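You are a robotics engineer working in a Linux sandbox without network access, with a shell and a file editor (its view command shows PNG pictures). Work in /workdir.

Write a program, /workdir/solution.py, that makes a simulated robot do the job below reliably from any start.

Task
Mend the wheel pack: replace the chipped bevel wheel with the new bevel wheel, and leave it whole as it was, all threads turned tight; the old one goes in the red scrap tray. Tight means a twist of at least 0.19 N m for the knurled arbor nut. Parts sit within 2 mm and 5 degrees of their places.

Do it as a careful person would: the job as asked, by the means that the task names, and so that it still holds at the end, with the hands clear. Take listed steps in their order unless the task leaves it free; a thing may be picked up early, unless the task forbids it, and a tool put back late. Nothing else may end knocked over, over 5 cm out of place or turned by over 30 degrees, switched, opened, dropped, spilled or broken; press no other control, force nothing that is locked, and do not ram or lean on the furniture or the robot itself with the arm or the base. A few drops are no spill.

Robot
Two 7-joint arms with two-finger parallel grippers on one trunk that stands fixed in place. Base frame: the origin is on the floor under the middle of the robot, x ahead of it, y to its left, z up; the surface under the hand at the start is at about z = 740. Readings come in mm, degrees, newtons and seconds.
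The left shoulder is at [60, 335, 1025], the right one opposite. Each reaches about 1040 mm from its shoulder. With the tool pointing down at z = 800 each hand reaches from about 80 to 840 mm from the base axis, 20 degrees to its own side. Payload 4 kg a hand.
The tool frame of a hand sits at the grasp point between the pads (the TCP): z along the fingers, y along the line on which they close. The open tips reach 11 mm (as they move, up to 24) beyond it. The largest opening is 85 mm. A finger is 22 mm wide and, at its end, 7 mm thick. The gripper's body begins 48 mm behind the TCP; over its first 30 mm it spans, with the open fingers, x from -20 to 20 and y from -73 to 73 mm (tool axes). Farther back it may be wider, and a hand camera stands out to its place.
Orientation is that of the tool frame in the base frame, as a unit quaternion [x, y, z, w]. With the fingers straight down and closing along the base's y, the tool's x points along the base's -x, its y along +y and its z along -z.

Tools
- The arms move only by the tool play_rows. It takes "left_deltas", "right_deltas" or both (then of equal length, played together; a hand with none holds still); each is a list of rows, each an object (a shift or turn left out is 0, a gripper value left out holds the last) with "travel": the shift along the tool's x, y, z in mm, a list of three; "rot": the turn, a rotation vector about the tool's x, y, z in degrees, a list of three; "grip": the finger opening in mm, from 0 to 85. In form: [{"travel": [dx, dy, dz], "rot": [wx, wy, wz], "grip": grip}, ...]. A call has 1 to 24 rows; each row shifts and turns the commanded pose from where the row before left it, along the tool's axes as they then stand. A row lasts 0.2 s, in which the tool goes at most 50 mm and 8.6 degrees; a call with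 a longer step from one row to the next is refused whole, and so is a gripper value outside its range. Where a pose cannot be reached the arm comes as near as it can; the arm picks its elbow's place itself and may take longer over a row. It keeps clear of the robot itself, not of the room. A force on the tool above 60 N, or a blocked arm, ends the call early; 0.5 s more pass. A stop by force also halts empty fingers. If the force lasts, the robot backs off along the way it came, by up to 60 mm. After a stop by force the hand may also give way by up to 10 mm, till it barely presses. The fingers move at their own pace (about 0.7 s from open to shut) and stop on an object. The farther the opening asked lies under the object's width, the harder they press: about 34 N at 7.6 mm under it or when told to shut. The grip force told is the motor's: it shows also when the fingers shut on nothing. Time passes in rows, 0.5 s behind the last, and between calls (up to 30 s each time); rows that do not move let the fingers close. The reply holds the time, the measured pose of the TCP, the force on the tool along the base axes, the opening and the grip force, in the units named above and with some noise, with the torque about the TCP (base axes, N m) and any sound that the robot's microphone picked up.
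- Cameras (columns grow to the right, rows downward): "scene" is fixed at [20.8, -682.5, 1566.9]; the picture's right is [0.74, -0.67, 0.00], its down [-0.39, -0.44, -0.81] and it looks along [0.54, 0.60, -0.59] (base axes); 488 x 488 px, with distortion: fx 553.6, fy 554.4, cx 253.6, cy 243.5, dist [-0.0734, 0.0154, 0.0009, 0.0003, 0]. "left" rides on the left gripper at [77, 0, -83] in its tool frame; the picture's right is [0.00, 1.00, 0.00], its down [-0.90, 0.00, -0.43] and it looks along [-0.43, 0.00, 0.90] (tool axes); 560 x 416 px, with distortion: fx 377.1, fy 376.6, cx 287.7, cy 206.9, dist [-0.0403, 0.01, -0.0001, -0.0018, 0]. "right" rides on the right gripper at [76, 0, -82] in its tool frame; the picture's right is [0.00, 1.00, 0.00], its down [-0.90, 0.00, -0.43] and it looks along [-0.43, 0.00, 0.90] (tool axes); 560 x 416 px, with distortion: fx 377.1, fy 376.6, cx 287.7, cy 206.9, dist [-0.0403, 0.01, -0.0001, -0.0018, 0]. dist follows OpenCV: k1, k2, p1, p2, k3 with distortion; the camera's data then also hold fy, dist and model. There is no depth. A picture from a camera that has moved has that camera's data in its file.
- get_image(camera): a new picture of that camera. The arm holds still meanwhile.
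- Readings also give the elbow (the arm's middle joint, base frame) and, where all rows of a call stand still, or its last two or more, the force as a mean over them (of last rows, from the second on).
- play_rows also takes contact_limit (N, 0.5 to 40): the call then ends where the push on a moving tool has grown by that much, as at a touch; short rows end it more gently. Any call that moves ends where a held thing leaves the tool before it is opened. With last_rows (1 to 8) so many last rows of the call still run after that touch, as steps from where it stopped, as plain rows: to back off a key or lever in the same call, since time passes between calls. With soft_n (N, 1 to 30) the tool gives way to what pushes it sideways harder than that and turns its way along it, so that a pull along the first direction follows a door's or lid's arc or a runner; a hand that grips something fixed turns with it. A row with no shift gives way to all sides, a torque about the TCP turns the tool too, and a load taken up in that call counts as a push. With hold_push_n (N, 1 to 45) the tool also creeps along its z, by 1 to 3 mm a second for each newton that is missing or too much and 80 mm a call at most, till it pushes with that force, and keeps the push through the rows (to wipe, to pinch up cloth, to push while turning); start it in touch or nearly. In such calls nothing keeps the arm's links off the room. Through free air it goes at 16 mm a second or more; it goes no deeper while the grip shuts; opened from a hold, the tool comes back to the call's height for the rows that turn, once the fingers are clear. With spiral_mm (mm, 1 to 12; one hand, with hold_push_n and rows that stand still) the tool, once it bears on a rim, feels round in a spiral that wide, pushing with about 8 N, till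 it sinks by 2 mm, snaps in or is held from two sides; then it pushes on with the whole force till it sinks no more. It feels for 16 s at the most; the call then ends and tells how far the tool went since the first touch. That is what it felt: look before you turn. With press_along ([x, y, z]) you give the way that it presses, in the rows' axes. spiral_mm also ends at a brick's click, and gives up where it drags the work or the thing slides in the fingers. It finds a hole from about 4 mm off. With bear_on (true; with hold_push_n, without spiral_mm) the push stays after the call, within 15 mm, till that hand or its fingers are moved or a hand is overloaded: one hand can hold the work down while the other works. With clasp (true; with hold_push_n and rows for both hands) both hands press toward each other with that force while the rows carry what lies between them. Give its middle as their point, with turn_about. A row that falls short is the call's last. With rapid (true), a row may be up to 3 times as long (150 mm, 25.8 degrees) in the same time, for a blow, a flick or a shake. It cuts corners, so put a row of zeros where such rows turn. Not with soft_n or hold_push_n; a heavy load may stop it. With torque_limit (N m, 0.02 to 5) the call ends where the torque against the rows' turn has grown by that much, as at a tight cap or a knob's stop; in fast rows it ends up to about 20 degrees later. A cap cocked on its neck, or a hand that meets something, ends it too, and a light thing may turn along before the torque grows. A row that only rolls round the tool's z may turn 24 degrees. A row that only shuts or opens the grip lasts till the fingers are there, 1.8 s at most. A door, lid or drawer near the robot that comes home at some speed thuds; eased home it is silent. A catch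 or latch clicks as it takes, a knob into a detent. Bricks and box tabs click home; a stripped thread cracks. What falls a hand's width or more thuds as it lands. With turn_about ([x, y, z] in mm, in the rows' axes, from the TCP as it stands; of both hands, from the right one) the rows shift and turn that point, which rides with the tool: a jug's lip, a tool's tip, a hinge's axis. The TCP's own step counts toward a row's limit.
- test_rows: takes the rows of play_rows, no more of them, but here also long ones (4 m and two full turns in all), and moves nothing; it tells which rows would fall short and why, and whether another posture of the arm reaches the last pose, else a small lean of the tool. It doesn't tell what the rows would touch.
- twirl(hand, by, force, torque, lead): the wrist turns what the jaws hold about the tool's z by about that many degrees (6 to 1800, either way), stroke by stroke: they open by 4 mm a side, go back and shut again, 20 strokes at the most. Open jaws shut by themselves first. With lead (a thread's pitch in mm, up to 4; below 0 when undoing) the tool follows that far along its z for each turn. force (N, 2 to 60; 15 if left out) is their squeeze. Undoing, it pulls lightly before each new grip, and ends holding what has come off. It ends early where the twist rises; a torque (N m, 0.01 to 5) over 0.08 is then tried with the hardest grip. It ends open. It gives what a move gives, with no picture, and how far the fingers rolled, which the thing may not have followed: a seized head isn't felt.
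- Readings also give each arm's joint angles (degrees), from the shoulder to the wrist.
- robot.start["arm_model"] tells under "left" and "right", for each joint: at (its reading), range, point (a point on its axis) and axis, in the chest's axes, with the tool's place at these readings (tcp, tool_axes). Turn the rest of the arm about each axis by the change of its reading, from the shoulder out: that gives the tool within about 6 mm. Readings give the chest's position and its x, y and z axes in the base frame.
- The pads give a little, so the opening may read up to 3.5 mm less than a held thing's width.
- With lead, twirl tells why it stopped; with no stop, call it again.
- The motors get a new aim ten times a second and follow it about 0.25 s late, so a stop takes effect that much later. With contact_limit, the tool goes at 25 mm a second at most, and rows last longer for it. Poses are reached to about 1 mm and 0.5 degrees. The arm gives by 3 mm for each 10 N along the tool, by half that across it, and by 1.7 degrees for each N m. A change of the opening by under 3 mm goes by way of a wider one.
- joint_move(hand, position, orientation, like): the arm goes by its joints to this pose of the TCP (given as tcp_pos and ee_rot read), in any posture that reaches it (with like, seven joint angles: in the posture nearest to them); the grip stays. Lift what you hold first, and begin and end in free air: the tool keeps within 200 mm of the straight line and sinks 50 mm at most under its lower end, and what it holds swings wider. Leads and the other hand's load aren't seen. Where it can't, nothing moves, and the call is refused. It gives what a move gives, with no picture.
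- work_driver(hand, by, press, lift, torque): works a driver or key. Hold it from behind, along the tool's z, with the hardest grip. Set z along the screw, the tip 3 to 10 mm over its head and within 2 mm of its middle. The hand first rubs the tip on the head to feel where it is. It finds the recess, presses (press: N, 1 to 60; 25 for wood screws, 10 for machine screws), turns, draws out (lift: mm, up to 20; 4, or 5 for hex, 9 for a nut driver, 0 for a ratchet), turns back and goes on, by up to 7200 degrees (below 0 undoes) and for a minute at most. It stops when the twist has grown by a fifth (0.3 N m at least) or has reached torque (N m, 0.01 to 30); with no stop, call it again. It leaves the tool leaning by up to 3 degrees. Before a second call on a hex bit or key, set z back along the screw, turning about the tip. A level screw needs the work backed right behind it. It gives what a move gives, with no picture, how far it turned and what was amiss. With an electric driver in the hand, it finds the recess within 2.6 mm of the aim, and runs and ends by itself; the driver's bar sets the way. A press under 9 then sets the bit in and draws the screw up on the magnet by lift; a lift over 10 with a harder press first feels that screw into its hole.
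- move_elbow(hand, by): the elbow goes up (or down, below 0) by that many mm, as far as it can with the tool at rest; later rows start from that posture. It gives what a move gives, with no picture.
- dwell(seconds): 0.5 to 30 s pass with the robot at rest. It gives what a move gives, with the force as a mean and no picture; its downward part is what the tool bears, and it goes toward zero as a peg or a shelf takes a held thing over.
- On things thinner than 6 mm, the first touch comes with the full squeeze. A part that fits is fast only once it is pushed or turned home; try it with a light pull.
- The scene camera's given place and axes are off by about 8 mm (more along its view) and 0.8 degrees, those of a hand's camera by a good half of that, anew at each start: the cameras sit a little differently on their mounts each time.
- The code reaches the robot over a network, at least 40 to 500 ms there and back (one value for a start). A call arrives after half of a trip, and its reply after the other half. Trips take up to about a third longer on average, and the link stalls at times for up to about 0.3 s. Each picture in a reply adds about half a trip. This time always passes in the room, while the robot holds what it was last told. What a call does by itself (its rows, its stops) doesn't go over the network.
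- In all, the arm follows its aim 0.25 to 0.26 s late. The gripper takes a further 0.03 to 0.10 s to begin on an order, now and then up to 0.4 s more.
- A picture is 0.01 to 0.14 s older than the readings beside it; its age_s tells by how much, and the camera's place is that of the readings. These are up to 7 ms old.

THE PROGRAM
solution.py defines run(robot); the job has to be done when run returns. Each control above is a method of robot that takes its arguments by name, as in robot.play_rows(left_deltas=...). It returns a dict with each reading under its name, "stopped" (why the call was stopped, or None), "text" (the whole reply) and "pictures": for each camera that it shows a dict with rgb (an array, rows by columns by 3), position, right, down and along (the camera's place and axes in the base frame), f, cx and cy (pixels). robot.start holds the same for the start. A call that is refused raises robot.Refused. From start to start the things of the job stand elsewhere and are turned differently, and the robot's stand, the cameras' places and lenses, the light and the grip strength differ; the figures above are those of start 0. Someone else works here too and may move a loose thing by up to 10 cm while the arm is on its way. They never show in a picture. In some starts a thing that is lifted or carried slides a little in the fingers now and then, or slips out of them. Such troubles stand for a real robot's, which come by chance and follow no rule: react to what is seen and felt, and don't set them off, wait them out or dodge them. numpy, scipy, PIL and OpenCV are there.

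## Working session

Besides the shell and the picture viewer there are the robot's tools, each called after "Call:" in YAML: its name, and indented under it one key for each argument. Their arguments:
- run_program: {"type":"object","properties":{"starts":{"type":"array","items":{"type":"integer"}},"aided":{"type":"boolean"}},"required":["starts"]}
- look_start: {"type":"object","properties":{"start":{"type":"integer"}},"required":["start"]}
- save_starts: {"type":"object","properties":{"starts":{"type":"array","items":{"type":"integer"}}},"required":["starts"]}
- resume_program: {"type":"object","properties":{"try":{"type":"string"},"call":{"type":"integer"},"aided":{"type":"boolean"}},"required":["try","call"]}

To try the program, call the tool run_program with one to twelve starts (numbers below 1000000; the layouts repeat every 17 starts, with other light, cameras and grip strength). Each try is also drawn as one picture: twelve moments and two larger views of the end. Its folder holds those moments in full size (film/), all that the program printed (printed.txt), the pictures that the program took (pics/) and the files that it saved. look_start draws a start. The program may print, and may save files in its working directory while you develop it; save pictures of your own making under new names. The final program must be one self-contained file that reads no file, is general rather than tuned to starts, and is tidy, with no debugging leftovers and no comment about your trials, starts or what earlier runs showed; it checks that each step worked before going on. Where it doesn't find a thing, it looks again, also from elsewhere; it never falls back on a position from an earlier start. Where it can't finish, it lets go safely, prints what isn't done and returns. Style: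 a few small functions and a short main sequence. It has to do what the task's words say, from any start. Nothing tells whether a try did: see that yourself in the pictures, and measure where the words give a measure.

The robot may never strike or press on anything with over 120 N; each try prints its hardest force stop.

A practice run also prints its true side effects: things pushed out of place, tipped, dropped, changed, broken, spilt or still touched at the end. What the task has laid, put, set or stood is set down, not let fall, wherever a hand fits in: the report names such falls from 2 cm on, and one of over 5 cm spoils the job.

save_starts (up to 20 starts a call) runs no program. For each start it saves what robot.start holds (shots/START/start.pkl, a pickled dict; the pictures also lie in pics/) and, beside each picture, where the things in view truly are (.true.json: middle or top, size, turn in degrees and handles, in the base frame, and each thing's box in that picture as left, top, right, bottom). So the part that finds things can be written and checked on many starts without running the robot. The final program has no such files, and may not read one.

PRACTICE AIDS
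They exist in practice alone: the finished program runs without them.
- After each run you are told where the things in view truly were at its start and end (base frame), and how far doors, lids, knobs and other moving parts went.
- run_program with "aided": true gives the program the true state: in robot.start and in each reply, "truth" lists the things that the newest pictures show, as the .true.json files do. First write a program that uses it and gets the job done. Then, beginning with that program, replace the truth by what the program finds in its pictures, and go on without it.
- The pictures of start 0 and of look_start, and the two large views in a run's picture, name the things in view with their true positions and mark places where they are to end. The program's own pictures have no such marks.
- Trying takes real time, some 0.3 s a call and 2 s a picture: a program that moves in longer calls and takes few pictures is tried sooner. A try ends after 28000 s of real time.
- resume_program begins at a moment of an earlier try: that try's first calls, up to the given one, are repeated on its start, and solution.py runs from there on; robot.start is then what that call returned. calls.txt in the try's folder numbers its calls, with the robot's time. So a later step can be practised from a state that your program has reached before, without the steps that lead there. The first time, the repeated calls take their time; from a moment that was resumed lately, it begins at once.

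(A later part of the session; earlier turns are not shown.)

Call:
run_program:
  starts: [1013,1014,1015,1016,1017,1018,1019,1020,1021,1022,1023,1024]

```text
start 1013: the program ran to its end; ended at 664 s after 348 calls; force stops 0; side effects: none; picture: runs/032_start1013/film.png
truly, at the start (base frame, mm): flute wheel middle [605.0, 78.0, 804.0], turned -90.0 degrees; bevel wheel middle [655.0, 292.0, 750.0], turned -24.0 degrees; middle spacer middle [605.0, 78.0, 854.0], turned -90.0 degrees; cup wheel middle [605.0, 78.0, 876.0], turned -90.0 degrees; long spacer middle [605.0, 78.0, 886.0], turned -90.0 degrees; knurled arbor nut middle [605.0, 78.0, 911.0], turned -90.0 degrees; chipped bevel wheel middle [605.0, 78.0, 836.0], turned -90.0 degrees; red scrap tray inside top [590.0, -149.0, 744.0], turned 113.0 degrees; red scrap tray middle [590.0, -149.0, 754.0], turned -67.0 degrees
truly, at the end (base frame, mm): flute wheel middle [605.0, 78.0, 804.0], turned -90.0 degrees; bevel wheel middle [605.0, 78.0, 836.0], turned -65.0 degrees; middle spacer middle [605.0, 78.0, 854.0], turned -90.0 degrees; cup wheel middle [605.0, 78.0, 876.0], turned -89.0 degrees; long spacer middle [605.0, 78.0, 886.0], turned -90.0 degrees; knurled arbor nut middle [605.0, 78.0, 911.0], turned -82.0 degrees; chipped bevel wheel middle [592.0, -150.0, 754.0], turned -109.0 degrees; red scrap tray inside top [590.0, -149.0, 744.0], turned 113.0 degrees; red scrap tray middle [590.0, -149.0, 754.0], turned -67.0 degrees
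The wheel pack is mended.

start 1014: the program ran to its end; ended at 574 s after 339 calls; force stops 0; side effects: none; picture: runs/032_start1014/film.png
truly, at the start (base frame, mm): flute wheel middle [555.0, -22.0, 804.0], turned -90.0 degrees; bevel wheel middle [700.0, 219.0, 750.0], turned -153.0 degrees; middle spacer middle [555.0, -22.0, 854.0], turned -90.0 degrees; cup wheel middle [555.0, -22.0, 876.0], turned -90.0 degrees; long spacer middle [555.0, -22.0, 886.0], turned -90.0 degrees; knurled arbor nut middle [555.0, -22.0, 911.0], turned -90.0 degrees; chipped bevel wheel middle [555.0, -22.0, 836.0], turned -90.0 degrees; red scrap tray inside top [510.0, -252.0, 744.0], turned 61.0 degrees
truly, at the end (base frame, mm): flute wheel middle [555.0, -22.0, 804.0], turned -90.0 degrees; short spacer middle [555.0, -22.0, 820.0], turned -90.0 degrees; bevel wheel middle [555.0, -22.0, 836.0], turned -167.0 degrees; middle spacer middle [555.0, -22.0, 854.0], turned -98.0 degrees; cup wheel middle [555.0, -22.0, 876.0], turned -95.0 degrees; long spacer middle [555.0, -22.0, 886.0], turned -79.0 degrees; knurled arbor nut middle [555.0, -22.0, 911.0], turned -78.0 degrees; chipped bevel wheel middle [513.0, -250.0, 754.0], turned -163.0 degrees; red scrap tray inside top [510.0, -252.0, 744.0], turned 61.0 degrees; red scrap tray middle [510.0, -252.0, 754.0], turned -119.0 degrees
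The wheel pack is mended.

start 1015: the program ran to its end; ended at 591 s after 348 calls; force stops 0; side effects: none; picture: runs/032_start1015/film.png
truly, at the start (base frame, mm): flute wheel middle [655.0, -22.0, 804.0], turned -90.0 degrees; bevel wheel middle [541.0, 70.0, 750.0], turned 171.0 degrees; middle spacer middle [655.0, -22.0, 854.0], turned -90.0 degrees; cup wheel middle [655.0, -22.0, 876.0], turned -90.0 degrees; long spacer middle [655.0, -22.0, 886.0], turned -90.0 degrees; knurled arbor nut middle [655.0, -22.0, 911.0], turned -90.0 degrees; chipped bevel wheel middle [655.0, -22.0, 836.0], turned -90.0 degrees; red scrap tray inside top [748.0, -277.0, 744.0], turned 76.0 degrees
truly, at the end (base frame, mm): flute wheel middle [655.0, -22.0, 804.0], turned -90.0 degrees; short spacer middle [655.0, -22.0, 820.0], turned -90.0 degrees; bevel wheel middle [655.0, -22.0, 836.0], turned 169.0 degrees; cup wheel middle [655.0, -22.0, 876.0], turned -86.0 degrees; long spacer middle [655.0, -22.0, 886.0], turned -92.0 degrees; knurled arbor nut middle [655.0, -22.0, 911.0], turned -81.0 degrees; chipped bevel wheel middle [750.0, -280.0, 754.0], turned -118.0 degrees; red scrap tray inside top [748.0, -277.0, 744.0], turned 76.0 degrees
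the chipped bevel wheel slipped out of the fingers; trying again
The wheel pack is mended.

start 1016: the program ran to its end; ended at 598 s after 366 calls; force stops 0; side effects: none; picture: runs/032_start1016/film.png
truly, at the start (base frame, mm): flute wheel middle [555.0, 28.0, 804.0], turned -90.0 degrees; bevel wheel middle [511.0, 181.0, 750.0], turned -106.0 degrees; middle spacer middle [555.0, 28.0, 854.0], turned -90.0 degrees; cup wheel middle [555.0, 28.0, 876.0], turned -90.0 degrees; long spacer middle [555.0, 28.0, 886.0], turned -90.0 degrees; knurled arbor nut middle [555.0, 28.0, 911.0], turned -90.0 degrees; chipped bevel wheel middle [555.0, 28.0, 836.0], turned -90.0 degrees; red scrap tray inside top [477.0, -182.0, 744.0], turned 103.0 degrees; red scrap tray middle [477.0, -182.0, 754.0], turned -77.0 degrees
truly, at the end (base frame, mm): flute wheel middle [555.0, 28.0, 804.0], turned -90.0 degrees; bevel wheel middle [555.0, 28.0, 836.0], turned -160.0 degrees; middle spacer middle [555.0, 28.0, 854.0], turned -89.0 degrees; cup wheel middle [555.0, 28.0, 876.0], turned -89.0 degrees; long spacer middle [555.0, 28.0, 886.0], turned -90.0 degrees; knurled arbor nut middle [555.0, 28.0, 911.0], turned -80.0 degrees; chipped bevel wheel middle [479.0, -178.0, 754.0], turned -157.0 degrees; red scrap tray inside top [477.0, -182.0, 744.0], turned 103.0 degrees; red scrap tray middle [477.0, -182.0, 754.0], turned -77.0 degrees
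The wheel pack is mended.

start 1017: the program ran to its end; ended at 662 s after 369 calls; force stops 0; side effects: none; picture: runs/032_start1017/film.png
truly, at the start (base frame, mm): flute wheel middle [605.0, 28.0, 804.0], turned -90.0 degrees; bevel wheel middle [580.0, 265.0, 750.0], turned 162.0 degrees; middle spacer middle [605.0, 28.0, 854.0], turned -90.0 degrees; cup wheel middle [605.0, 28.0, 876.0], turned -90.0 degrees; long spacer middle [605.0, 28.0, 886.0], turned -90.0 degrees; knurled arbor nut middle [605.0, 28.0, 911.0], turned -90.0 degrees; chipped bevel wheel middle [605.0, 28.0, 836.0], turned -90.0 degrees; red scrap tray inside top [612.0, -272.0, 744.0], turned 65.0 degrees
truly, at the end (base frame, mm): flute wheel middle [605.0, 28.0, 804.0], turned -90.0 degrees; bevel wheel middle [605.0, 28.0, 836.0], turned 120.0 degrees; middle spacer middle [605.0, 28.0, 854.0], turned -90.0 degrees; cup wheel middle [605.0, 28.0, 876.0], turned -89.0 degrees; long spacer middle [605.0, 28.0, 886.0], turned -90.0 degrees; knurled arbor nut middle [605.0, 28.0, 911.0], turned -75.0 degrees; chipped bevel wheel middle [612.0, -268.0, 754.0], turned -118.0 degrees; red scrap tray inside top [612.0, -272.0, 744.0], turned 65.0 degrees; red scrap tray middle [612.0, -272.0, 754.0], turned -115.0 degrees
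The wheel pack is mended.

start 1018: the program ran to its end; ended at 687 s after 347 calls; force stops 0; side effects: none; picture: runs/032_start1018/film.png
truly, at the start (base frame, mm): flute wheel middle [555.0, 28.0, 804.0], turned -90.0 degrees; bevel wheel middle [473.0, 167.0, 750.0], turned 123.0 degrees; middle spacer middle [555.0, 28.0, 854.0], turned -90.0 degrees; cup wheel middle [555.0, 28.0, 876.0], turned -90.0 degrees; long spacer middle [555.0, 28.0, 886.0], turned -90.0 degrees; knurled arbor nut middle [555.0, 28.0, 911.0], turned -90.0 degrees; chipped bevel wheel middle [555.0, 28.0, 836.0], turned -90.0 degrees; red scrap tray inside top [504.0, -246.0, 744.0], turned 85.0 degrees; red scrap tray middle [504.0, -246.0, 754.0], turned -95.0 degrees
truly, at the end (base frame, mm): flute wheel middle [555.0, 28.0, 804.0], turned -90.0 degrees; bevel wheel middle [555.0, 28.0, 836.0], turned 33.0 degrees; middle spacer middle [555.0, 28.0, 854.0], turned -90.0 degrees; cup wheel middle [555.0, 28.0, 876.0], turned -89.0 degrees; long spacer middle [555.0, 28.0, 886.0], turned -100.0 degrees; knurled arbor nut middle [555.0, 28.0, 911.0], turned -80.0 degrees; chipped bevel wheel middle [505.0, -243.0, 754.0], turned -166.0 degrees; red scrap tray inside top [504.0, -246.0, 744.0], turned 85.0 degrees; red scrap tray middle [504.0, -246.0, 754.0], turned -95.0 degrees
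The wheel pack is mended.

start 1019: the program ran to its end; ended at 634 s after 344 calls; force stops 0; side effects: none; picture: runs/032_start1019/film.png
truly, at the start (base frame, mm): flute wheel middle [605.0, 28.0, 804.0], turned -90.0 degrees; bevel wheel middle [653.0, 252.0, 750.0], turned -13.0 degrees; middle spacer middle [605.0, 28.0, 854.0], turned -90.0 degrees; cup wheel middle [605.0, 28.0, 876.0], turned -90.0 degrees; long spacer middle [605.0, 28.0, 886.0], turned -90.0 degrees; knurled arbor nut middle [605.0, 28.0, 911.0], turned -90.0 degrees; chipped bevel wheel middle [605.0, 28.0, 836.0], turned -90.0 degrees; red scrap tray inside top [574.0, -176.0, 744.0], turned 65.0 degrees
truly, at the end (base frame, mm): flute wheel middle [605.0, 28.0, 804.0], turned -90.0 degrees; bevel wheel middle [605.0, 28.0, 836.0], turned -65.0 degrees; middle spacer middle [605.0, 28.0, 854.0], turned -90.0 degrees; cup wheel middle [605.0, 28.0, 876.0], turned -89.0 degrees; long spacer middle [605.0, 28.0, 886.0], turned -90.0 degrees; knurled arbor nut middle [605.0, 28.0, 911.0], turned -77.0 degrees; chipped bevel wheel middle [571.0, -180.0, 754.0], turned -116.0 degrees; red scrap tray inside top [574.0, -176.0, 744.0], turned 65.0 degrees; red scrap tray middle [574.0, -176.0, 754.0], turned -115.0 degrees
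The wheel pack is mended.

start 1020: the program ran to its end; ended at 698 s after 397 calls; force stops 0; side effects: none; picture: runs/032_start1020/film.png
truly, at the start (base frame, mm): flute wheel middle [555.0, 28.0, 804.0], turned -90.0 degrees; bevel wheel middle [359.0, 107.0, 750.0], turned -114.0 degrees; middle spacer middle [555.0, 28.0, 854.0], turned -90.0 degrees; cup wheel middle [555.0, 28.0, 876.0], turned -90.0 degrees; long spacer middle [555.0, 28.0, 886.0], turned -90.0 degrees; knurled arbor nut middle [555.0, 28.0, 911.0], turned -90.0 degrees; chipped bevel wheel middle [555.0, 28.0, 836.0], turned -90.0 degrees; red scrap tray inside top [694.0, -284.0, 744.0], turned 72.0 degrees
truly, at the end (base frame, mm): flute wheel middle [555.0, 28.0, 804.0], turned -90.0 degrees; bevel wheel middle [555.0, 28.0, 836.0], turned 175.0 degrees; cup wheel middle [555.0, 29.0, 876.0], turned -85.0 degrees; long spacer middle [555.0, 28.0, 886.0], turned -108.0 degrees; knurled arbor nut middle [555.0, 28.0, 911.0], turned -84.0 degrees; chipped bevel wheel middle [694.0, -284.0, 754.0], turned -123.0 degrees; red scrap tray inside top [694.0, -284.0, 744.0], turned 72.0 degrees; red scrap tray middle [694.0, -284.0, 754.0], turned -108.0 degrees
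the long spacer slipped out of the fingers; trying again
the new bevel wheel slipped out of the fingers; trying again
The wheel pack is mended.

start 1021: the program ran to its end; ended at 574 s after 339 calls; force stops 0; side effects: none; picture: runs/032_start1021/film.png
truly, at the start (base frame, mm): flute wheel middle [555.0, 78.0, 804.0], turned -90.0 degrees; bevel wheel middle [478.0, 210.0, 750.0], turned -74.0 degrees; middle spacer middle [555.0, 78.0, 854.0], turned -90.0 degrees; cup wheel middle [555.0, 78.0, 876.0], turned -90.0 degrees; long spacer middle [555.0, 78.0, 886.0], turned -90.0 degrees; knurled arbor nut middle [555.0, 78.0, 911.0], turned -90.0 degrees; chipped bevel wheel middle [555.0, 78.0, 836.0], turned -90.0 degrees; red scrap tray inside top [543.0, -259.0, 744.0], turned 76.0 degrees; red scrap tray middle [543.0, -259.0, 754.0], turned -104.0 degrees
truly, at the end (base frame, mm): flute wheel middle [555.0, 78.0, 804.0], turned -90.0 degrees; bevel wheel middle [555.0, 78.0, 836.0], turned -133.0 degrees; middle spacer middle [555.0, 78.0, 854.0], turned -96.0 degrees; cup wheel middle [555.0, 78.0, 876.0], turned -86.0 degrees; long spacer middle [555.0, 78.0, 886.0], turned -89.0 degrees; knurled arbor nut middle [555.0, 78.0, 911.0], turned -73.0 degrees; chipped bevel wheel middle [547.0, -257.0, 754.0], turned -161.0 degrees; red scrap tray inside top [543.0, -259.0, 744.0], turned 76.0 degrees; red scrap tray middle [543.0, -259.0, 754.0], turned -104.0 degrees
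The wheel pack is mended.

start 1022: the program ran to its end; ended at 594 s after 349 calls; force stops 0; side effects: none; picture: runs/032_start1022/film.png
truly, at the start (base frame, mm): flute wheel middle [555.0, 78.0, 804.0], turned -90.0 degrees; bevel wheel middle [632.0, 208.0, 750.0], turned -174.0 degrees; middle spacer middle [555.0, 78.0, 854.0], turned -90.0 degrees; cup wheel middle [555.0, 78.0, 876.0], turned -90.0 degrees; long spacer middle [555.0, 78.0, 886.0], turned -90.0 degrees; knurled arbor nut middle [555.0, 78.0, 911.0], turned -90.0 degrees; chipped bevel wheel middle [555.0, 78.0, 836.0], turned -90.0 degrees; red scrap tray inside top [485.0, -112.0, 744.0], turned 99.0 degrees; red scrap tray middle [485.0, -112.0, 754.0], turned -81.0 degrees
truly, at the end (base frame, mm): flute wheel middle [555.0, 78.0, 804.0], turned -90.0 degrees; bevel wheel middle [555.0, 78.0, 836.0], turned -180.0 degrees; middle spacer middle [555.0, 78.0, 854.0], turned -90.0 degrees; cup wheel middle [555.0, 78.0, 876.0], turned -90.0 degrees; long spacer middle [555.0, 78.0, 886.0], turned -90.0 degrees; knurled arbor nut middle [555.0, 78.0, 911.0], turned -77.0 degrees; chipped bevel wheel middle [485.0, -111.0, 754.0], turned -142.0 degrees; red scrap tray inside top [485.0, -112.0, 744.0], turned 99.0 degrees; red scrap tray middle [485.0, -112.0, 754.0], turned -81.0 degrees
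The wheel pack is mended.

start 1023: the program ran to its end; ended at 582 s after 350 calls; force stops 0; side effects: none; picture: runs/032_start1023/film.png
truly, at the start (base frame, mm): flute wheel middle [555.0, 78.0, 804.0], turned -90.0 degrees; bevel wheel middle [553.0, 256.0, 750.0], turned -15.0 degrees; middle spacer middle [555.0, 78.0, 854.0], turned -90.0 degrees; cup wheel middle [555.0, 78.0, 876.0], turned -90.0 degrees; long spacer middle [555.0, 78.0, 886.0], turned -90.0 degrees; knurled arbor nut middle [555.0, 78.0, 911.0], turned -90.0 degrees; chipped bevel wheel middle [555.0, 78.0, 836.0], turned -90.0 degrees; red scrap tray inside top [487.0, -191.0, 744.0], turned 51.0 degrees
truly, at the end (base frame, mm): flute wheel middle [555.0, 78.0, 804.0], turned -90.0 degrees; bevel wheel middle [555.0, 78.0, 836.0], turned -64.0 degrees; middle spacer middle [555.0, 78.0, 854.0], turned -90.0 degrees; cup wheel middle [555.0, 78.0, 876.0], turned -89.0 degrees; long spacer middle [555.0, 78.0, 886.0], turned -90.0 degrees; knurled arbor nut middle [555.0, 78.0, 911.0], turned -77.0 degrees; chipped bevel wheel middle [491.0, -188.0, 754.0], turned -161.0 degrees; red scrap tray inside top [487.0, -191.0, 744.0], turned 51.0 degrees; red scrap tray middle [487.0, -191.0, 754.0], turned -129.0 degrees
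The wheel pack is mended.

start 1024: the program ran to its end; ended at 686 s after 363 calls; force stops 0; side effects: none; picture: runs/032_start1024/film.png
truly, at the start (base frame, mm): flute wheel middle [655.0, -22.0, 804.0], turned -90.0 degrees; bevel wheel middle [487.0, 76.0, 750.0], turned -118.0 degrees; middle spacer middle [655.0, -22.0, 854.0], turned -90.0 degrees; cup wheel middle [655.0, -22.0, 876.0], turned -90.0 degrees; long spacer middle [655.0, -22.0, 886.0], turned -90.0 degrees; knurled arbor nut middle [655.0, -22.0, 911.0], turned -90.0 degrees; chipped bevel wheel middle [655.0, -22.0, 836.0], turned -90.0 degrees; red scrap tray inside top [632.0, -359.0, 744.0], turned 103.0 degrees
truly, at the end (base frame, mm): flute wheel middle [655.0, -22.0, 804.0], turned -90.0 degrees; short spacer middle [655.0, -22.0, 820.0], turned -90.0 degrees; bevel wheel middle [655.0, -22.0, 836.0], turned -177.0 degrees; middle spacer middle [655.0, -21.0, 854.0], turned -91.0 degrees; cup wheel middle [655.0, -22.0, 876.0], turned -93.0 degrees; long spacer middle [655.0, -22.0, 886.0], turned -106.0 degrees; knurled arbor nut middle [655.0, -22.0, 911.0], turned -83.0 degrees; chipped bevel wheel middle [634.0, -356.0, 754.0], turned -120.0 degrees; red scrap tray inside top [632.0, -359.0, 744.0], turned 103.0 degrees; red scrap tray middle [632.0, -359.0, 754.0], turned -77.0 degrees
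The wheel pack is mended.
```

View /workdir/runs/032_start1020/film.png

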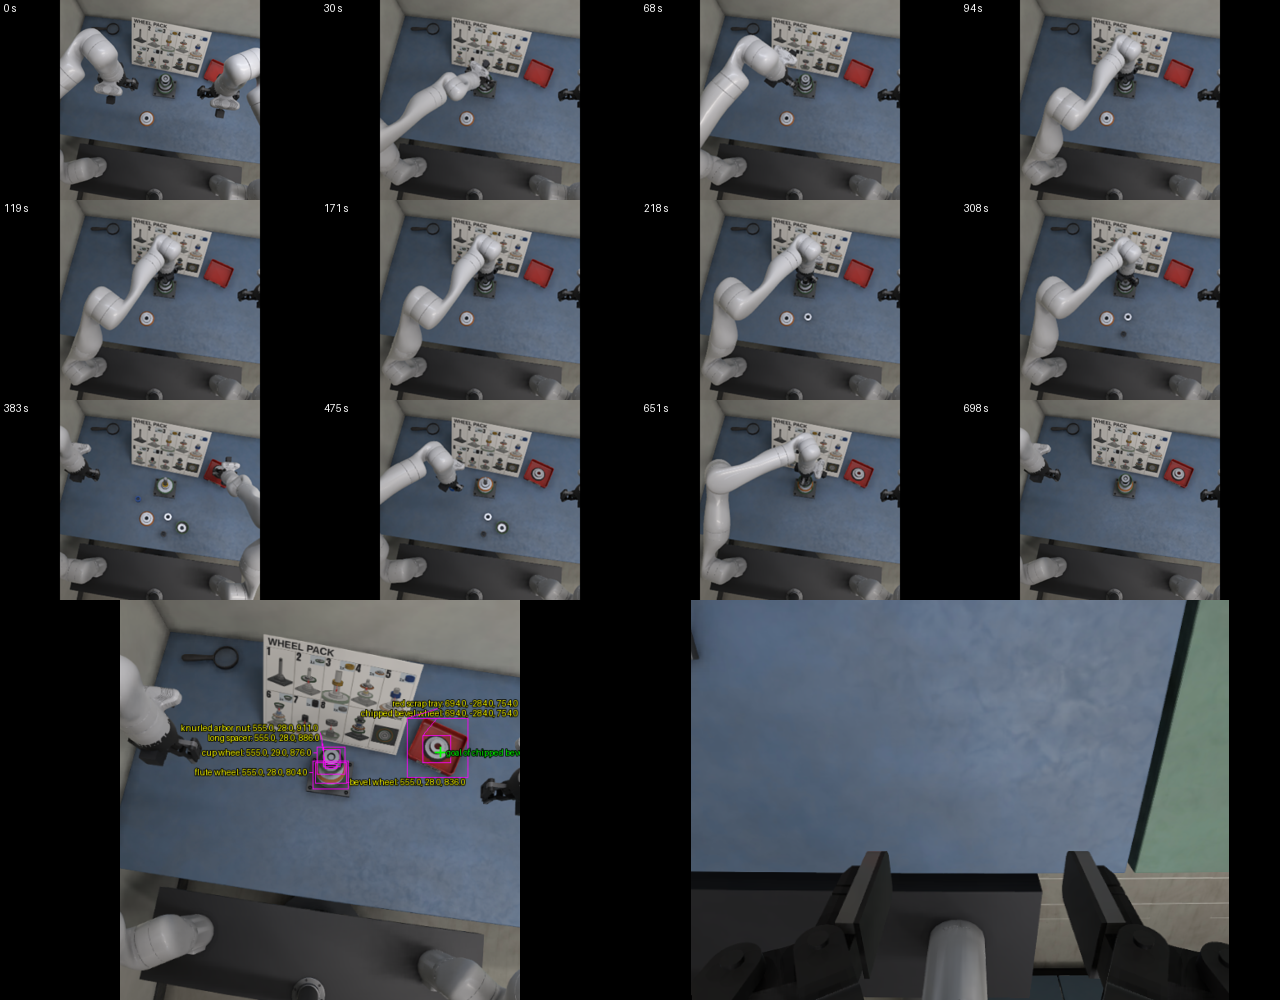

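```bash
cd /workdir; cmp solution.py core.py && cmp solution.py runs/032_start1024/solution.py && echo same; for d in runs/030_*; do grep "screw_on" $d/trace.txt | tail -3 | head -1 | awk '{for(i=1;i<=NF;i++) if($i=="Tz") printf "%s ", $(i+1)}'; done; echo; grep -n "#" solution.py | cut -c1-150; grep -c "slipped" runs/03[12]_*/printed.txt | grep -v ":0"
```

```text
same
0.51 0.37 0.63 0.36 0.37 0.45 0.39 0.36 0.36 0.36 0.63 0.36 
23:TRAVEL = BENCH + 250            # height of the TCP at which hand and load clear everything
24:PITCH = 1.4                     # of the nut's thread
25:THREAD = 6.                     # how far the nut rises before it comes free
26:STROKE = 132                    # turn of the wrist per grip on the nut
27:TIGHT = 0.35                    # N m; leaves a margin over the 0.19 asked for
29:# Colours as boxes in (log R/G, log B/G, log brightness), relative to the bench.
41:# bands: (colour, radius, height) of rings that tell a thing from others.
42:# edges: (radius, height) of its circular edges.
43:# width: where it is gripped. tilt: of the tool then. pads: height of the pads' middle over its foot.
44:# seat: height of its foot on the arbor.
60:SPACERS = (LONG, MID)           # these can come to lie on their sides
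62:# The hand and wrist as balls in the tool frame: x, y, z, radius.
273:        self.fix = np.zeros(6)                      # how the camera sits on its mount
275:        self.arbor = np.array([600., 0, BENCH])     # the pack's foot: where to look first, then as seen
276:        self.spots = []                             # free places on the bench
352:            if abs(heading - self.heading) > 70:    # turned upright, the tool doesn't swing the arm about
runs/031_start1001/printed.txt:1
runs/031_start1005/printed.txt:2
runs/031_start1007/printed.txt:3
runs/031_start1008/printed.txt:2
runs/031_start1010/printed.txt:1
runs/032_start1015/printed.txt:1
runs/032_start1020/printed.txt:2
```

Call:
run_program:
  starts: [1025,1026,1027,1028,1029,1030,1031,1032,1033,1034,1035,1036]

```text
start 1025: the program ran to its end; ended at 649 s after 380 calls; force stops 0; side effects: none; picture: runs/033_start1025/film.png
truly, at the start (base frame, mm): flute wheel middle [655.0, -122.0, 804.0], turned -90.0 degrees; bevel wheel middle [583.0, 208.0, 750.0], turned -73.0 degrees; middle spacer middle [655.0, -122.0, 854.0], turned -90.0 degrees; cup wheel middle [655.0, -122.0, 876.0], turned -90.0 degrees; long spacer middle [655.0, -122.0, 886.0], turned -90.0 degrees; knurled arbor nut middle [655.0, -122.0, 911.0], turned -90.0 degrees; chipped bevel wheel middle [655.0, -122.0, 836.0], turned -90.0 degrees; red scrap tray inside top [650.0, -354.0, 744.0], turned 65.0 degrees; red scrap tray middle [650.0, -354.0, 754.0], turned -115.0 degrees
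truly, at the end (base frame, mm): flute wheel middle [655.0, -122.0, 804.0], turned -90.0 degrees; short spacer middle [655.0, -122.0, 820.0], turned -90.0 degrees; bevel wheel middle [655.0, -122.0, 836.0], turned -153.0 degrees; middle spacer middle [655.0, -121.0, 854.0], turned -86.0 degrees; cup wheel middle [655.0, -121.0, 876.0], turned -100.0 degrees; knurled arbor nut middle [655.0, -122.0, 911.0], turned -79.0 degrees; chipped bevel wheel middle [649.0, -355.0, 754.0], turned -111.0 degrees; red scrap tray inside top [650.0, -354.0, 744.0], turned 65.0 degrees; red scrap tray middle [650.0, -354.0, 754.0], turned -115.0 degrees
the new bevel wheel slipped out of the fingers; trying again
the long spacer slipped out of the fingers; trying again
The wheel pack is mended.

start 1026: the program ran to its end; ended at 631 s after 371 calls; force stops 0; side effects: none; picture: runs/033_start1026/film.png
truly, at the start (base frame, mm): flute wheel middle [605.0, 28.0, 804.0], turned -90.0 degrees; bevel wheel middle [525.0, 175.0, 750.0], turned -136.0 degrees; middle spacer middle [605.0, 28.0, 854.0], turned -90.0 degrees; cup wheel middle [605.0, 28.0, 876.0], turned -90.0 degrees; long spacer middle [605.0, 28.0, 886.0], turned -90.0 degrees; knurled arbor nut middle [605.0, 28.0, 911.0], turned -90.0 degrees; chipped bevel wheel middle [605.0, 28.0, 836.0], turned -90.0 degrees; red scrap tray inside top [597.0, -242.0, 744.0], turned 75.0 degrees; red scrap tray middle [597.0, -242.0, 754.0], turned -105.0 degrees
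truly, at the end (base frame, mm): flute wheel middle [605.0, 28.0, 804.0], turned -90.0 degrees; bevel wheel middle [605.0, 28.0, 836.0], turned 163.0 degrees; cup wheel middle [605.0, 28.0, 876.0], turned -89.0 degrees; long spacer middle [605.0, 28.0, 886.0], turned -90.0 degrees; knurled arbor nut middle [605.0, 28.0, 911.0], turned -76.0 degrees; chipped bevel wheel middle [597.0, -242.0, 754.0], turned -114.0 degrees; red scrap tray middle [597.0, -242.0, 754.0], turned -105.0 degrees
The wheel pack is mended.

start 1027: the program ran to its end; ended at 902 s after 437 calls; force stops 0; side effects: none; picture: runs/033_start1027/film.png
truly, at the start (base frame, mm): flute wheel middle [655.0, 78.0, 804.0], turned -90.0 degrees; bevel wheel middle [602.0, 222.0, 750.0], turned 88.0 degrees; middle spacer middle [655.0, 78.0, 854.0], turned -90.0 degrees; cup wheel middle [655.0, 78.0, 876.0], turned -90.0 degrees; long spacer middle [655.0, 78.0, 886.0], turned -90.0 degrees; knurled arbor nut middle [655.0, 78.0, 911.0], turned -90.0 degrees; chipped bevel wheel middle [655.0, 78.0, 836.0], turned -90.0 degrees; red scrap tray inside top [587.0, -251.0, 744.0], turned 54.0 degrees
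truly, at the end (base frame, mm): flute wheel middle [655.0, 78.0, 804.0], turned -90.0 degrees; bevel wheel middle [655.0, 78.0, 836.0], turned 87.0 degrees; cup wheel middle [655.0, 78.0, 876.0], turned -101.0 degrees; long spacer middle [655.0, 78.0, 886.0], turned -99.0 degrees; knurled arbor nut middle [655.0, 78.0, 911.0], turned -79.0 degrees; chipped bevel wheel middle [590.0, -246.0, 754.0], turned -126.0 degrees; red scrap tray middle [587.0, -251.0, 754.0], turned -126.0 degrees
the cup wheel slipped out of the fingers; trying again
the cup wheel did not go on the arbor and was laid down for a new grip; trying again
the cup wheel slipped out of the fingers; trying again
The wheel pack is mended.

start 1028: the program ran to its end; ended at 584 s after 356 calls; force stops 0; side effects: none; picture: runs/033_start1028/film.png
truly, at the start (base frame, mm): flute wheel middle [555.0, 78.0, 804.0], turned -90.0 degrees; bevel wheel middle [585.0, 241.0, 750.0], turned -66.0 degrees; middle spacer middle [555.0, 78.0, 854.0], turned -90.0 degrees; cup wheel middle [555.0, 78.0, 876.0], turned -90.0 degrees; long spacer middle [555.0, 78.0, 886.0], turned -90.0 degrees; knurled arbor nut middle [555.0, 78.0, 911.0], turned -90.0 degrees; chipped bevel wheel middle [555.0, 78.0, 836.0], turned -90.0 degrees; red scrap tray inside top [528.0, -176.0, 744.0], turned 87.0 degrees; red scrap tray middle [528.0, -176.0, 754.0], turned -93.0 degrees
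truly, at the end (base frame, mm): flute wheel middle [555.0, 78.0, 804.0], turned -90.0 degrees; bevel wheel middle [555.0, 78.0, 836.0], turned -74.0 degrees; cup wheel middle [555.0, 78.0, 876.0], turned -88.0 degrees; long spacer middle [555.0, 78.0, 886.0], turned -91.0 degrees; knurled arbor nut middle [555.0, 78.0, 911.0], turned -73.0 degrees; chipped bevel wheel middle [529.0, -172.0, 754.0], turned -151.0 degrees; red scrap tray inside top [528.0, -176.0, 744.0], turned 87.0 degrees; red scrap tray middle [528.0, -176.0, 754.0], turned -93.0 degrees
the chipped bevel wheel slipped out of the fingers; trying again
The wheel pack is mended.

start 1029: the program ran to its end; ended at 673 s after 378 calls; force stops 0; side effects: none; picture: runs/033_start1029/film.png
truly, at the start (base frame, mm): flute wheel middle [555.0, 78.0, 804.0], turned -90.0 degrees; bevel wheel middle [593.0, 234.0, 750.0], turned -77.0 degrees; middle spacer middle [555.0, 78.0, 854.0], turned -90.0 degrees; cup wheel middle [555.0, 78.0, 876.0], turned -90.0 degrees; long spacer middle [555.0, 78.0, 886.0], turned -90.0 degrees; knurled arbor nut middle [555.0, 78.0, 911.0], turned -90.0 degrees; chipped bevel wheel middle [555.0, 78.0, 836.0], turned -90.0 degrees; red scrap tray inside top [544.0, -207.0, 744.0], turned 91.0 degrees; red scrap tray middle [544.0, -207.0, 754.0], turned -89.0 degrees
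truly, at the end (base frame, mm): flute wheel middle [555.0, 78.0, 804.0], turned -90.0 degrees; bevel wheel middle [555.0, 78.0, 836.0], turned -79.0 degrees; middle spacer middle [555.0, 78.0, 854.0], turned -99.0 degrees; cup wheel middle [555.0, 78.0, 876.0], turned -89.0 degrees; long spacer middle [555.0, 78.0, 886.0], turned -90.0 degrees; knurled arbor nut middle [555.0, 78.0, 911.0], turned -57.0 degrees; chipped bevel wheel middle [542.0, -206.0, 754.0], turned -146.0 degrees; red scrap tray inside top [545.0, -207.0, 744.0], turned 91.0 degrees; red scrap tray middle [545.0, -207.0, 754.0], turned -89.0 degrees
the new bevel wheel slipped out of the fingers; trying again
the arbor nut slipped out of the fingers; trying again
The wheel pack is mended.

start 1030: the program ran to its end; ended at 748 s after 361 calls; force stops 0; side effects: none; picture: runs/033_start1030/film.png
truly, at the start (base frame, mm): flute wheel middle [605.0, 78.0, 804.0], turned -90.0 degrees; bevel wheel middle [655.0, 292.0, 750.0], turned -24.0 degrees; middle spacer middle [605.0, 78.0, 854.0], turned -90.0 degrees; cup wheel middle [605.0, 78.0, 876.0], turned -90.0 degrees; long spacer middle [605.0, 78.0, 886.0], turned -90.0 degrees; knurled arbor nut middle [605.0, 78.0, 911.0], turned -90.0 degrees; chipped bevel wheel middle [605.0, 78.0, 836.0], turned -90.0 degrees; red scrap tray inside top [590.0, -149.0, 744.0], turned 113.0 degrees; red scrap tray middle [590.0, -149.0, 754.0], turned -67.0 degrees
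truly, at the end (base frame, mm): flute wheel middle [605.0, 78.0, 804.0], turned -90.0 degrees; bevel wheel middle [605.0, 78.0, 836.0], turned -25.0 degrees; middle spacer middle [605.0, 78.0, 854.0], turned -90.0 degrees; cup wheel middle [605.0, 78.0, 876.0], turned -89.0 degrees; long spacer middle [605.0, 78.0, 886.0], turned -89.0 degrees; knurled arbor nut middle [605.0, 78.0, 911.0], turned -75.0 degrees; chipped bevel wheel middle [592.0, -150.0, 754.0], turned -108.0 degrees; red scrap tray inside top [590.0, -149.0, 744.0], turned 113.0 degrees; red scrap tray middle [590.0, -149.0, 754.0], turned -67.0 degrees
The wheel pack is mended.

start 1031: the program ran to its end; ended at 604 s after 353 calls; force stops 0; side effects: none; picture: runs/033_start1031/film.png
truly, at the start (base frame, mm): flute wheel middle [555.0, -22.0, 804.0], turned -90.0 degrees; bevel wheel middle [700.0, 219.0, 750.0], turned -153.0 degrees; middle spacer middle [555.0, -22.0, 854.0], turned -90.0 degrees; cup wheel middle [555.0, -22.0, 876.0], turned -90.0 degrees; long spacer middle [555.0, -22.0, 886.0], turned -90.0 degrees; knurled arbor nut middle [555.0, -22.0, 911.0], turned -90.0 degrees; chipped bevel wheel middle [555.0, -22.0, 836.0], turned -90.0 degrees; red scrap tray inside top [510.0, -252.0, 744.0], turned 61.0 degrees
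truly, at the end (base frame, mm): flute wheel middle [555.0, -22.0, 804.0], turned -90.0 degrees; short spacer middle [555.0, -22.0, 820.0], turned -90.0 degrees; bevel wheel middle [555.0, -22.0, 836.0], turned -178.0 degrees; long spacer middle [555.0, -22.0, 886.0], turned -90.0 degrees; chipped bevel wheel middle [514.0, -247.0, 754.0], turned -161.0 degrees; red scrap tray inside top [510.0, -252.0, 744.0], turned 61.0 degrees; red scrap tray middle [510.0, -252.0, 754.0], turned -119.0 degrees
The wheel pack is mended.

start 1032: the program ran to its end; ended at 673 s after 348 calls; force stops 0; side effects: none; picture: runs/033_start1032/film.png
truly, at the start (base frame, mm): flute wheel middle [655.0, -22.0, 804.0], turned -90.0 degrees; bevel wheel middle [541.0, 70.0, 750.0], turned 171.0 degrees; middle spacer middle [655.0, -22.0, 854.0], turned -90.0 degrees; cup wheel middle [655.0, -22.0, 876.0], turned -90.0 degrees; long spacer middle [655.0, -22.0, 886.0], turned -90.0 degrees; knurled arbor nut middle [655.0, -22.0, 911.0], turned -90.0 degrees; chipped bevel wheel middle [655.0, -22.0, 836.0], turned -90.0 degrees; red scrap tray inside top [748.0, -276.0, 744.0], turned 76.0 degrees
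truly, at the end (base frame, mm): flute wheel middle [655.0, -22.0, 804.0], turned -90.0 degrees; short spacer middle [655.0, -22.0, 820.0], turned -90.0 degrees; bevel wheel middle [655.0, -22.0, 836.0], turned 170.0 degrees; cup wheel middle [655.0, -21.0, 876.0], turned -95.0 degrees; long spacer middle [655.0, -21.0, 886.0], turned -99.0 degrees; chipped bevel wheel middle [749.0, -279.0, 754.0], turned -119.0 degrees; red scrap tray inside top [748.0, -276.0, 744.0], turned 76.0 degrees
the chipped bevel wheel slipped out of the fingers; trying again
The wheel pack is mended.

start 1033: the program ran to its end; ended at 652 s after 354 calls; force stops 0; side effects: none; picture: runs/033_start1033/film.png
truly, at the start (base frame, mm): flute wheel middle [555.0, 28.0, 804.0], turned -90.0 degrees; bevel wheel middle [511.0, 180.0, 750.0], turned -106.0 degrees; middle spacer middle [555.0, 28.0, 854.0], turned -90.0 degrees; cup wheel middle [555.0, 28.0, 876.0], turned -90.0 degrees; long spacer middle [555.0, 28.0, 886.0], turned -90.0 degrees; knurled arbor nut middle [555.0, 28.0, 911.0], turned -90.0 degrees; chipped bevel wheel middle [555.0, 28.0, 836.0], turned -90.0 degrees; red scrap tray inside top [477.0, -182.0, 744.0], turned 103.0 degrees
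truly, at the end (base frame, mm): flute wheel middle [555.0, 28.0, 804.0], turned -90.0 degrees; bevel wheel middle [555.0, 28.0, 836.0], turned -159.0 degrees; middle spacer middle [555.0, 28.0, 854.0], turned -90.0 degrees; cup wheel middle [555.0, 28.0, 876.0], turned -88.0 degrees; long spacer middle [555.0, 28.0, 886.0], turned -89.0 degrees; knurled arbor nut middle [555.0, 28.0, 911.0], turned -74.0 degrees; chipped bevel wheel middle [477.0, -184.0, 754.0], turned -159.0 degrees; red scrap tray inside top [477.0, -182.0, 744.0], turned 103.0 degrees; red scrap tray middle [477.0, -182.0, 754.0], turned -77.0 degrees
The wheel pack is mended.

start 1034: the program ran to its end; ended at 608 s after 356 calls; force stops 0; side effects: none; picture: runs/033_start1034/film.png
truly, at the start (base frame, mm): flute wheel middle [605.0, 28.0, 804.0], turned -90.0 degrees; bevel wheel middle [580.0, 265.0, 750.0], turned 162.0 degrees; middle spacer middle [605.0, 28.0, 854.0], turned -90.0 degrees; cup wheel middle [605.0, 28.0, 876.0], turned -90.0 degrees; long spacer middle [605.0, 28.0, 886.0], turned -90.0 degrees; knurled arbor nut middle [605.0, 28.0, 911.0], turned -90.0 degrees; chipped bevel wheel middle [605.0, 28.0, 836.0], turned -90.0 degrees; red scrap tray inside top [612.0, -272.0, 744.0], turned 65.0 degrees; red scrap tray middle [612.0, -272.0, 754.0], turned -115.0 degrees
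truly, at the end (base frame, mm): flute wheel middle [605.0, 28.0, 804.0], turned -90.0 degrees; bevel wheel middle [605.0, 28.0, 836.0], turned 120.0 degrees; middle spacer middle [605.0, 29.0, 854.0], turned -97.0 degrees; cup wheel middle [605.0, 28.0, 876.0], turned -89.0 degrees; long spacer middle [605.0, 28.0, 886.0], turned -90.0 degrees; knurled arbor nut middle [605.0, 28.0, 911.0], turned -63.0 degrees; chipped bevel wheel middle [614.0, -268.0, 754.0], turned -121.0 degrees; red scrap tray inside top [612.0, -272.0, 744.0], turned 65.0 degrees; red scrap tray middle [612.0, -272.0, 754.0], turned -115.0 degrees
the arbor nut slipped out of the fingers; trying again
The wheel pack is mended.

start 1035: the program ran to its end; ended at 651 s after 365 calls; force stops 0; side effects: none; picture: runs/033_start1035/film.png
truly, at the start (base frame, mm): flute wheel middle [555.0, 28.0, 804.0], turned -90.0 degrees; bevel wheel middle [473.0, 167.0, 750.0], turned 123.0 degrees; middle spacer middle [555.0, 28.0, 854.0], turned -90.0 degrees; cup wheel middle [555.0, 28.0, 876.0], turned -90.0 degrees; long spacer middle [555.0, 28.0, 886.0], turned -90.0 degrees; knurled arbor nut middle [555.0, 28.0, 911.0], turned -90.0 degrees; chipped bevel wheel middle [555.0, 28.0, 836.0], turned -90.0 degrees; red scrap tray inside top [504.0, -246.0, 744.0], turned 85.0 degrees; red scrap tray middle [504.0, -246.0, 754.0], turned -95.0 degrees
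truly, at the end (base frame, mm): flute wheel middle [555.0, 28.0, 804.0], turned -90.0 degrees; bevel wheel middle [555.0, 28.0, 836.0], turned 71.0 degrees; cup wheel middle [555.0, 28.0, 876.0], turned -89.0 degrees; long spacer middle [555.0, 28.0, 886.0], turned -90.0 degrees; knurled arbor nut middle [555.0, 28.0, 911.0], turned -81.0 degrees; chipped bevel wheel middle [505.0, -240.0, 754.0], turned -167.0 degrees; red scrap tray inside top [504.0, -246.0, 744.0], turned 85.0 degrees; red scrap tray middle [504.0, -246.0, 754.0], turned -95.0 degrees
The wheel pack is mended.

start 1036: the program ran to its end; ended at 560 s after 339 calls; force stops 0; side effects: none; picture: runs/033_start1036/film.png
truly, at the start (base frame, mm): flute wheel middle [605.0, 28.0, 804.0], turned -90.0 degrees; bevel wheel middle [653.0, 252.0, 750.0], turned -13.0 degrees; middle spacer middle [605.0, 28.0, 854.0], turned -90.0 degrees; cup wheel middle [605.0, 28.0, 876.0], turned -90.0 degrees; long spacer middle [605.0, 28.0, 886.0], turned -90.0 degrees; knurled arbor nut middle [605.0, 28.0, 911.0], turned -90.0 degrees; chipped bevel wheel middle [605.0, 28.0, 836.0], turned -90.0 degrees; red scrap tray inside top [574.0, -176.0, 744.0], turned 65.0 degrees
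truly, at the end (base frame, mm): flute wheel middle [605.0, 28.0, 804.0], turned -90.0 degrees; bevel wheel middle [605.0, 28.0, 836.0], turned -35.0 degrees; cup wheel middle [605.0, 28.0, 876.0], turned -90.0 degrees; long spacer middle [605.0, 28.0, 886.0], turned -90.0 degrees; knurled arbor nut middle [605.0, 28.0, 911.0], turned -75.0 degrees; chipped bevel wheel middle [573.0, -175.0, 754.0], turned -96.0 degrees; red scrap tray middle [574.0, -176.0, 754.0], turned -115.0 degrees
The wheel pack is mended.
```

```bash
cd /workdir && python - <<'E'
import glob, cv2, numpy as np
def last(d,k=1): return sorted(glob.glob(f'runs/{d}/pics/*.png'))[-k]
ims=[]
for d in ('033_start1031','033_start1032','033_start1025'):
    f=last(d); print(f); im=cv2.imread(f); cv2.putText(im,d[4:],(5,20),0,.7,(0,0,255),2); ims.append(cv2.resize(im,(420,312)))
row1=np.hstack(ims)
F=sorted(glob.glob('runs/033_start1027/pics/*.png')); print([f.split('/')[-1][:3] for f in F])
cv2.imwrite('view/a.png',row1)
E
```

```text
runs/033_start1031/pics/385_right.png
runs/033_start1032/pics/383_right.png
runs/033_start1025/pics/415_right.png
['000', '000', '000', '006', '009', '012', '014', '017', '020', '025', '027', '030', '032', '035', '041', '045', '131', '148', '163', '179', '198', '204', '207', '211', '214', '221', '234', '238', '240', '247', '254', '259', '261', '268', '273', '276', '282', '289', '298', '303', '309', '317', '322', '328', '334', '342', '346', '349', '356', '359', '363', '370', '377', '381', '384', '391', '400', '405', '410', '419', '475']
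```

View /workdir/view/a.png

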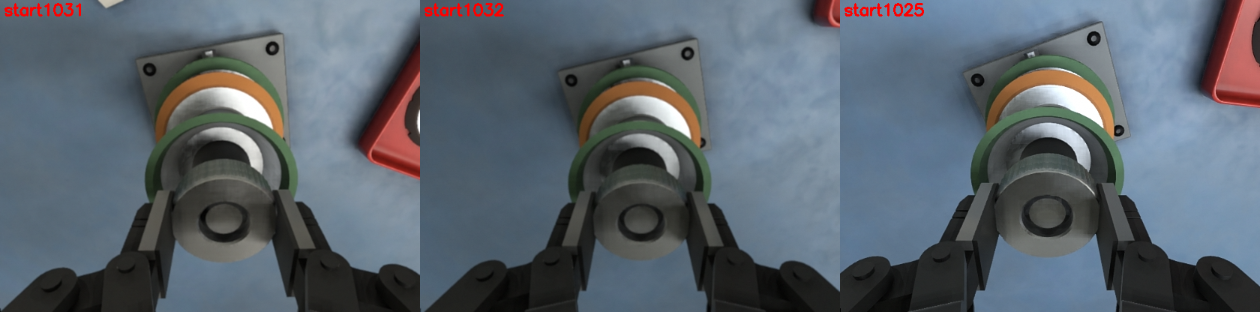

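```bash
cd /workdir && python - <<'E'
import glob, cv2, numpy as np
ims=[]
for n in '273 276 282 289 309 322 356 363'.split():
    f=glob.glob(f'runs/033_start1027/pics/{n}_*.png')[0]; im=cv2.imread(f); cv2.putText(im,n,(5,25),0,.9,(0,0,255),2); ims.append(cv2.resize(im,(336,250)))
cv2.imwrite('view/a.png',np.vstack([np.hstack(ims[:4]),np.hstack(ims[4:])]))
E
```

```text
(no output)
```

View /workdir/view/a.png

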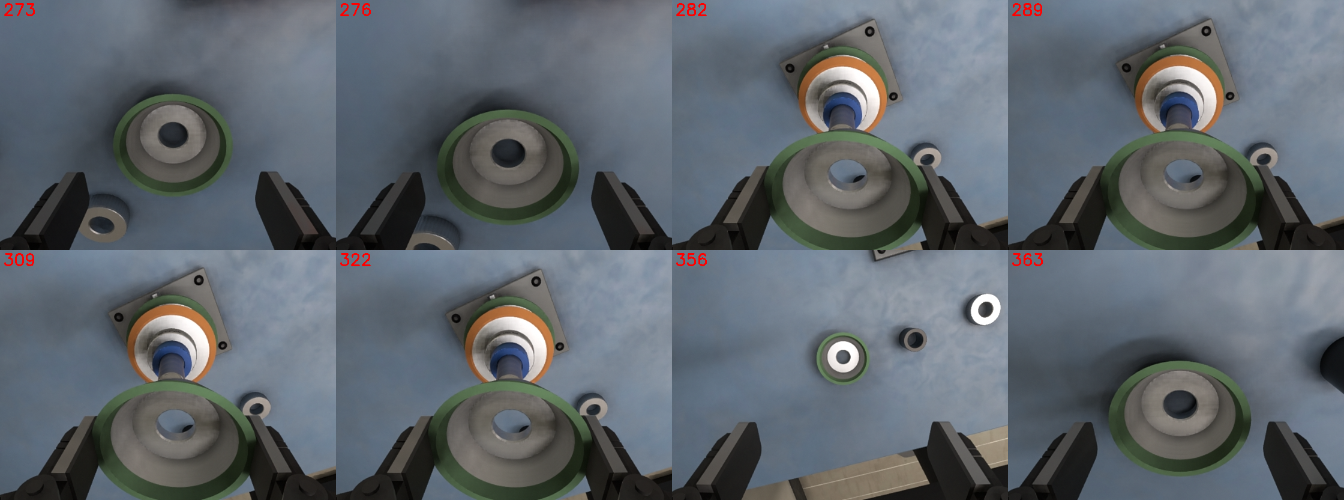

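```bash
cd /workdir && cmp solution.py runs/031_start1001/solution.py && cmp solution.py runs/033_start1036/solution.py && echo "final file = tried file"; echo "mended: $(grep -l 'is mended' runs/03[123]_*/printed.txt | wc -l)"; echo "slips: $(cat runs/03[123]_*/printed.txt | grep -c slipped) in $(grep -l slipped runs/03[123]_*/printed.txt | wc -l) tries"; cat runs/03[123]_*/printed.txt | grep -v "slipped\|is mended"; sed -n '/^def mend/,$p' solution.py
```

```text
final file = tried file
mended: 36
slips: 21 in 13 tries
the cup wheel did not go on the arbor and was laid down for a new grip; trying again
def mend(left, right, to_do):
    """The whole job; what is done is struck off `to_do`."""
    for hand in (left, right):
        hand.unfold()
    calibrate(left, left.arbor)
    wheel, _ = search(left, NEW, left.arbor + [-80, 170, 0])
    left.rest()
    calibrate(right, left.arbor)
    tray = find_tray(right, right.arbor + [0, -250, 0])
    right.rest()
    near = left if left.arbor[1] > 0 else right
    near.spots = free_spots(near)
    laid = {part: transfer(near, part, None, lay_on_bench) for part in (NUT, LONG, CUP, MID)}
    near.rest()
    scrap(right, tray)
    right.rest()
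    to_do.pop(0)
    transfer(left, NEW, wheel, put_on_arbor)
    left.rest()
    to_do.pop(0)
    for part in (MID, CUP, LONG):
        transfer(near, part, laid[part], put_on_arbor)
    transfer(near, NUT, laid[NUT], screw_on)
    near.rest()


def let_go(hand):
    """Leave what the hand holds on a free spot, or else on what is right under it, and clear away."""
    troubles = Trouble, hand.robot.Refused
    with suppress(*troubles):
        if hand.held and apart(hand.pos, hand.arbor) > 25:
            lay_on_bench(hand, hand.held)
    with suppress(*troubles):
        if hand.held:
            hand.go(hand.pos * FLAT + UP * (BENCH + 10), step=4, contact_limit=4)
            hand.open(wide(hand.held))
    with suppress(*troubles):
        hand.rest()


def run(robot):
    left, right = Hand(robot, 'left'), Hand(robot, 'right')
    left.other, right.other = right, left
    to_do = ['chipped wheel into the tray', 'new wheel onto the arbor', 'pack whole and nut tight']
    try:
        mend(left, right, to_do)
        print('The wheel pack is mended.')
    except (Trouble, robot.Refused) as trouble:
        print(f'Stopped: {trouble}. Not done: {", ".join(to_do)}.')
        for hand in (left, right):
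            let_go(hand)
```

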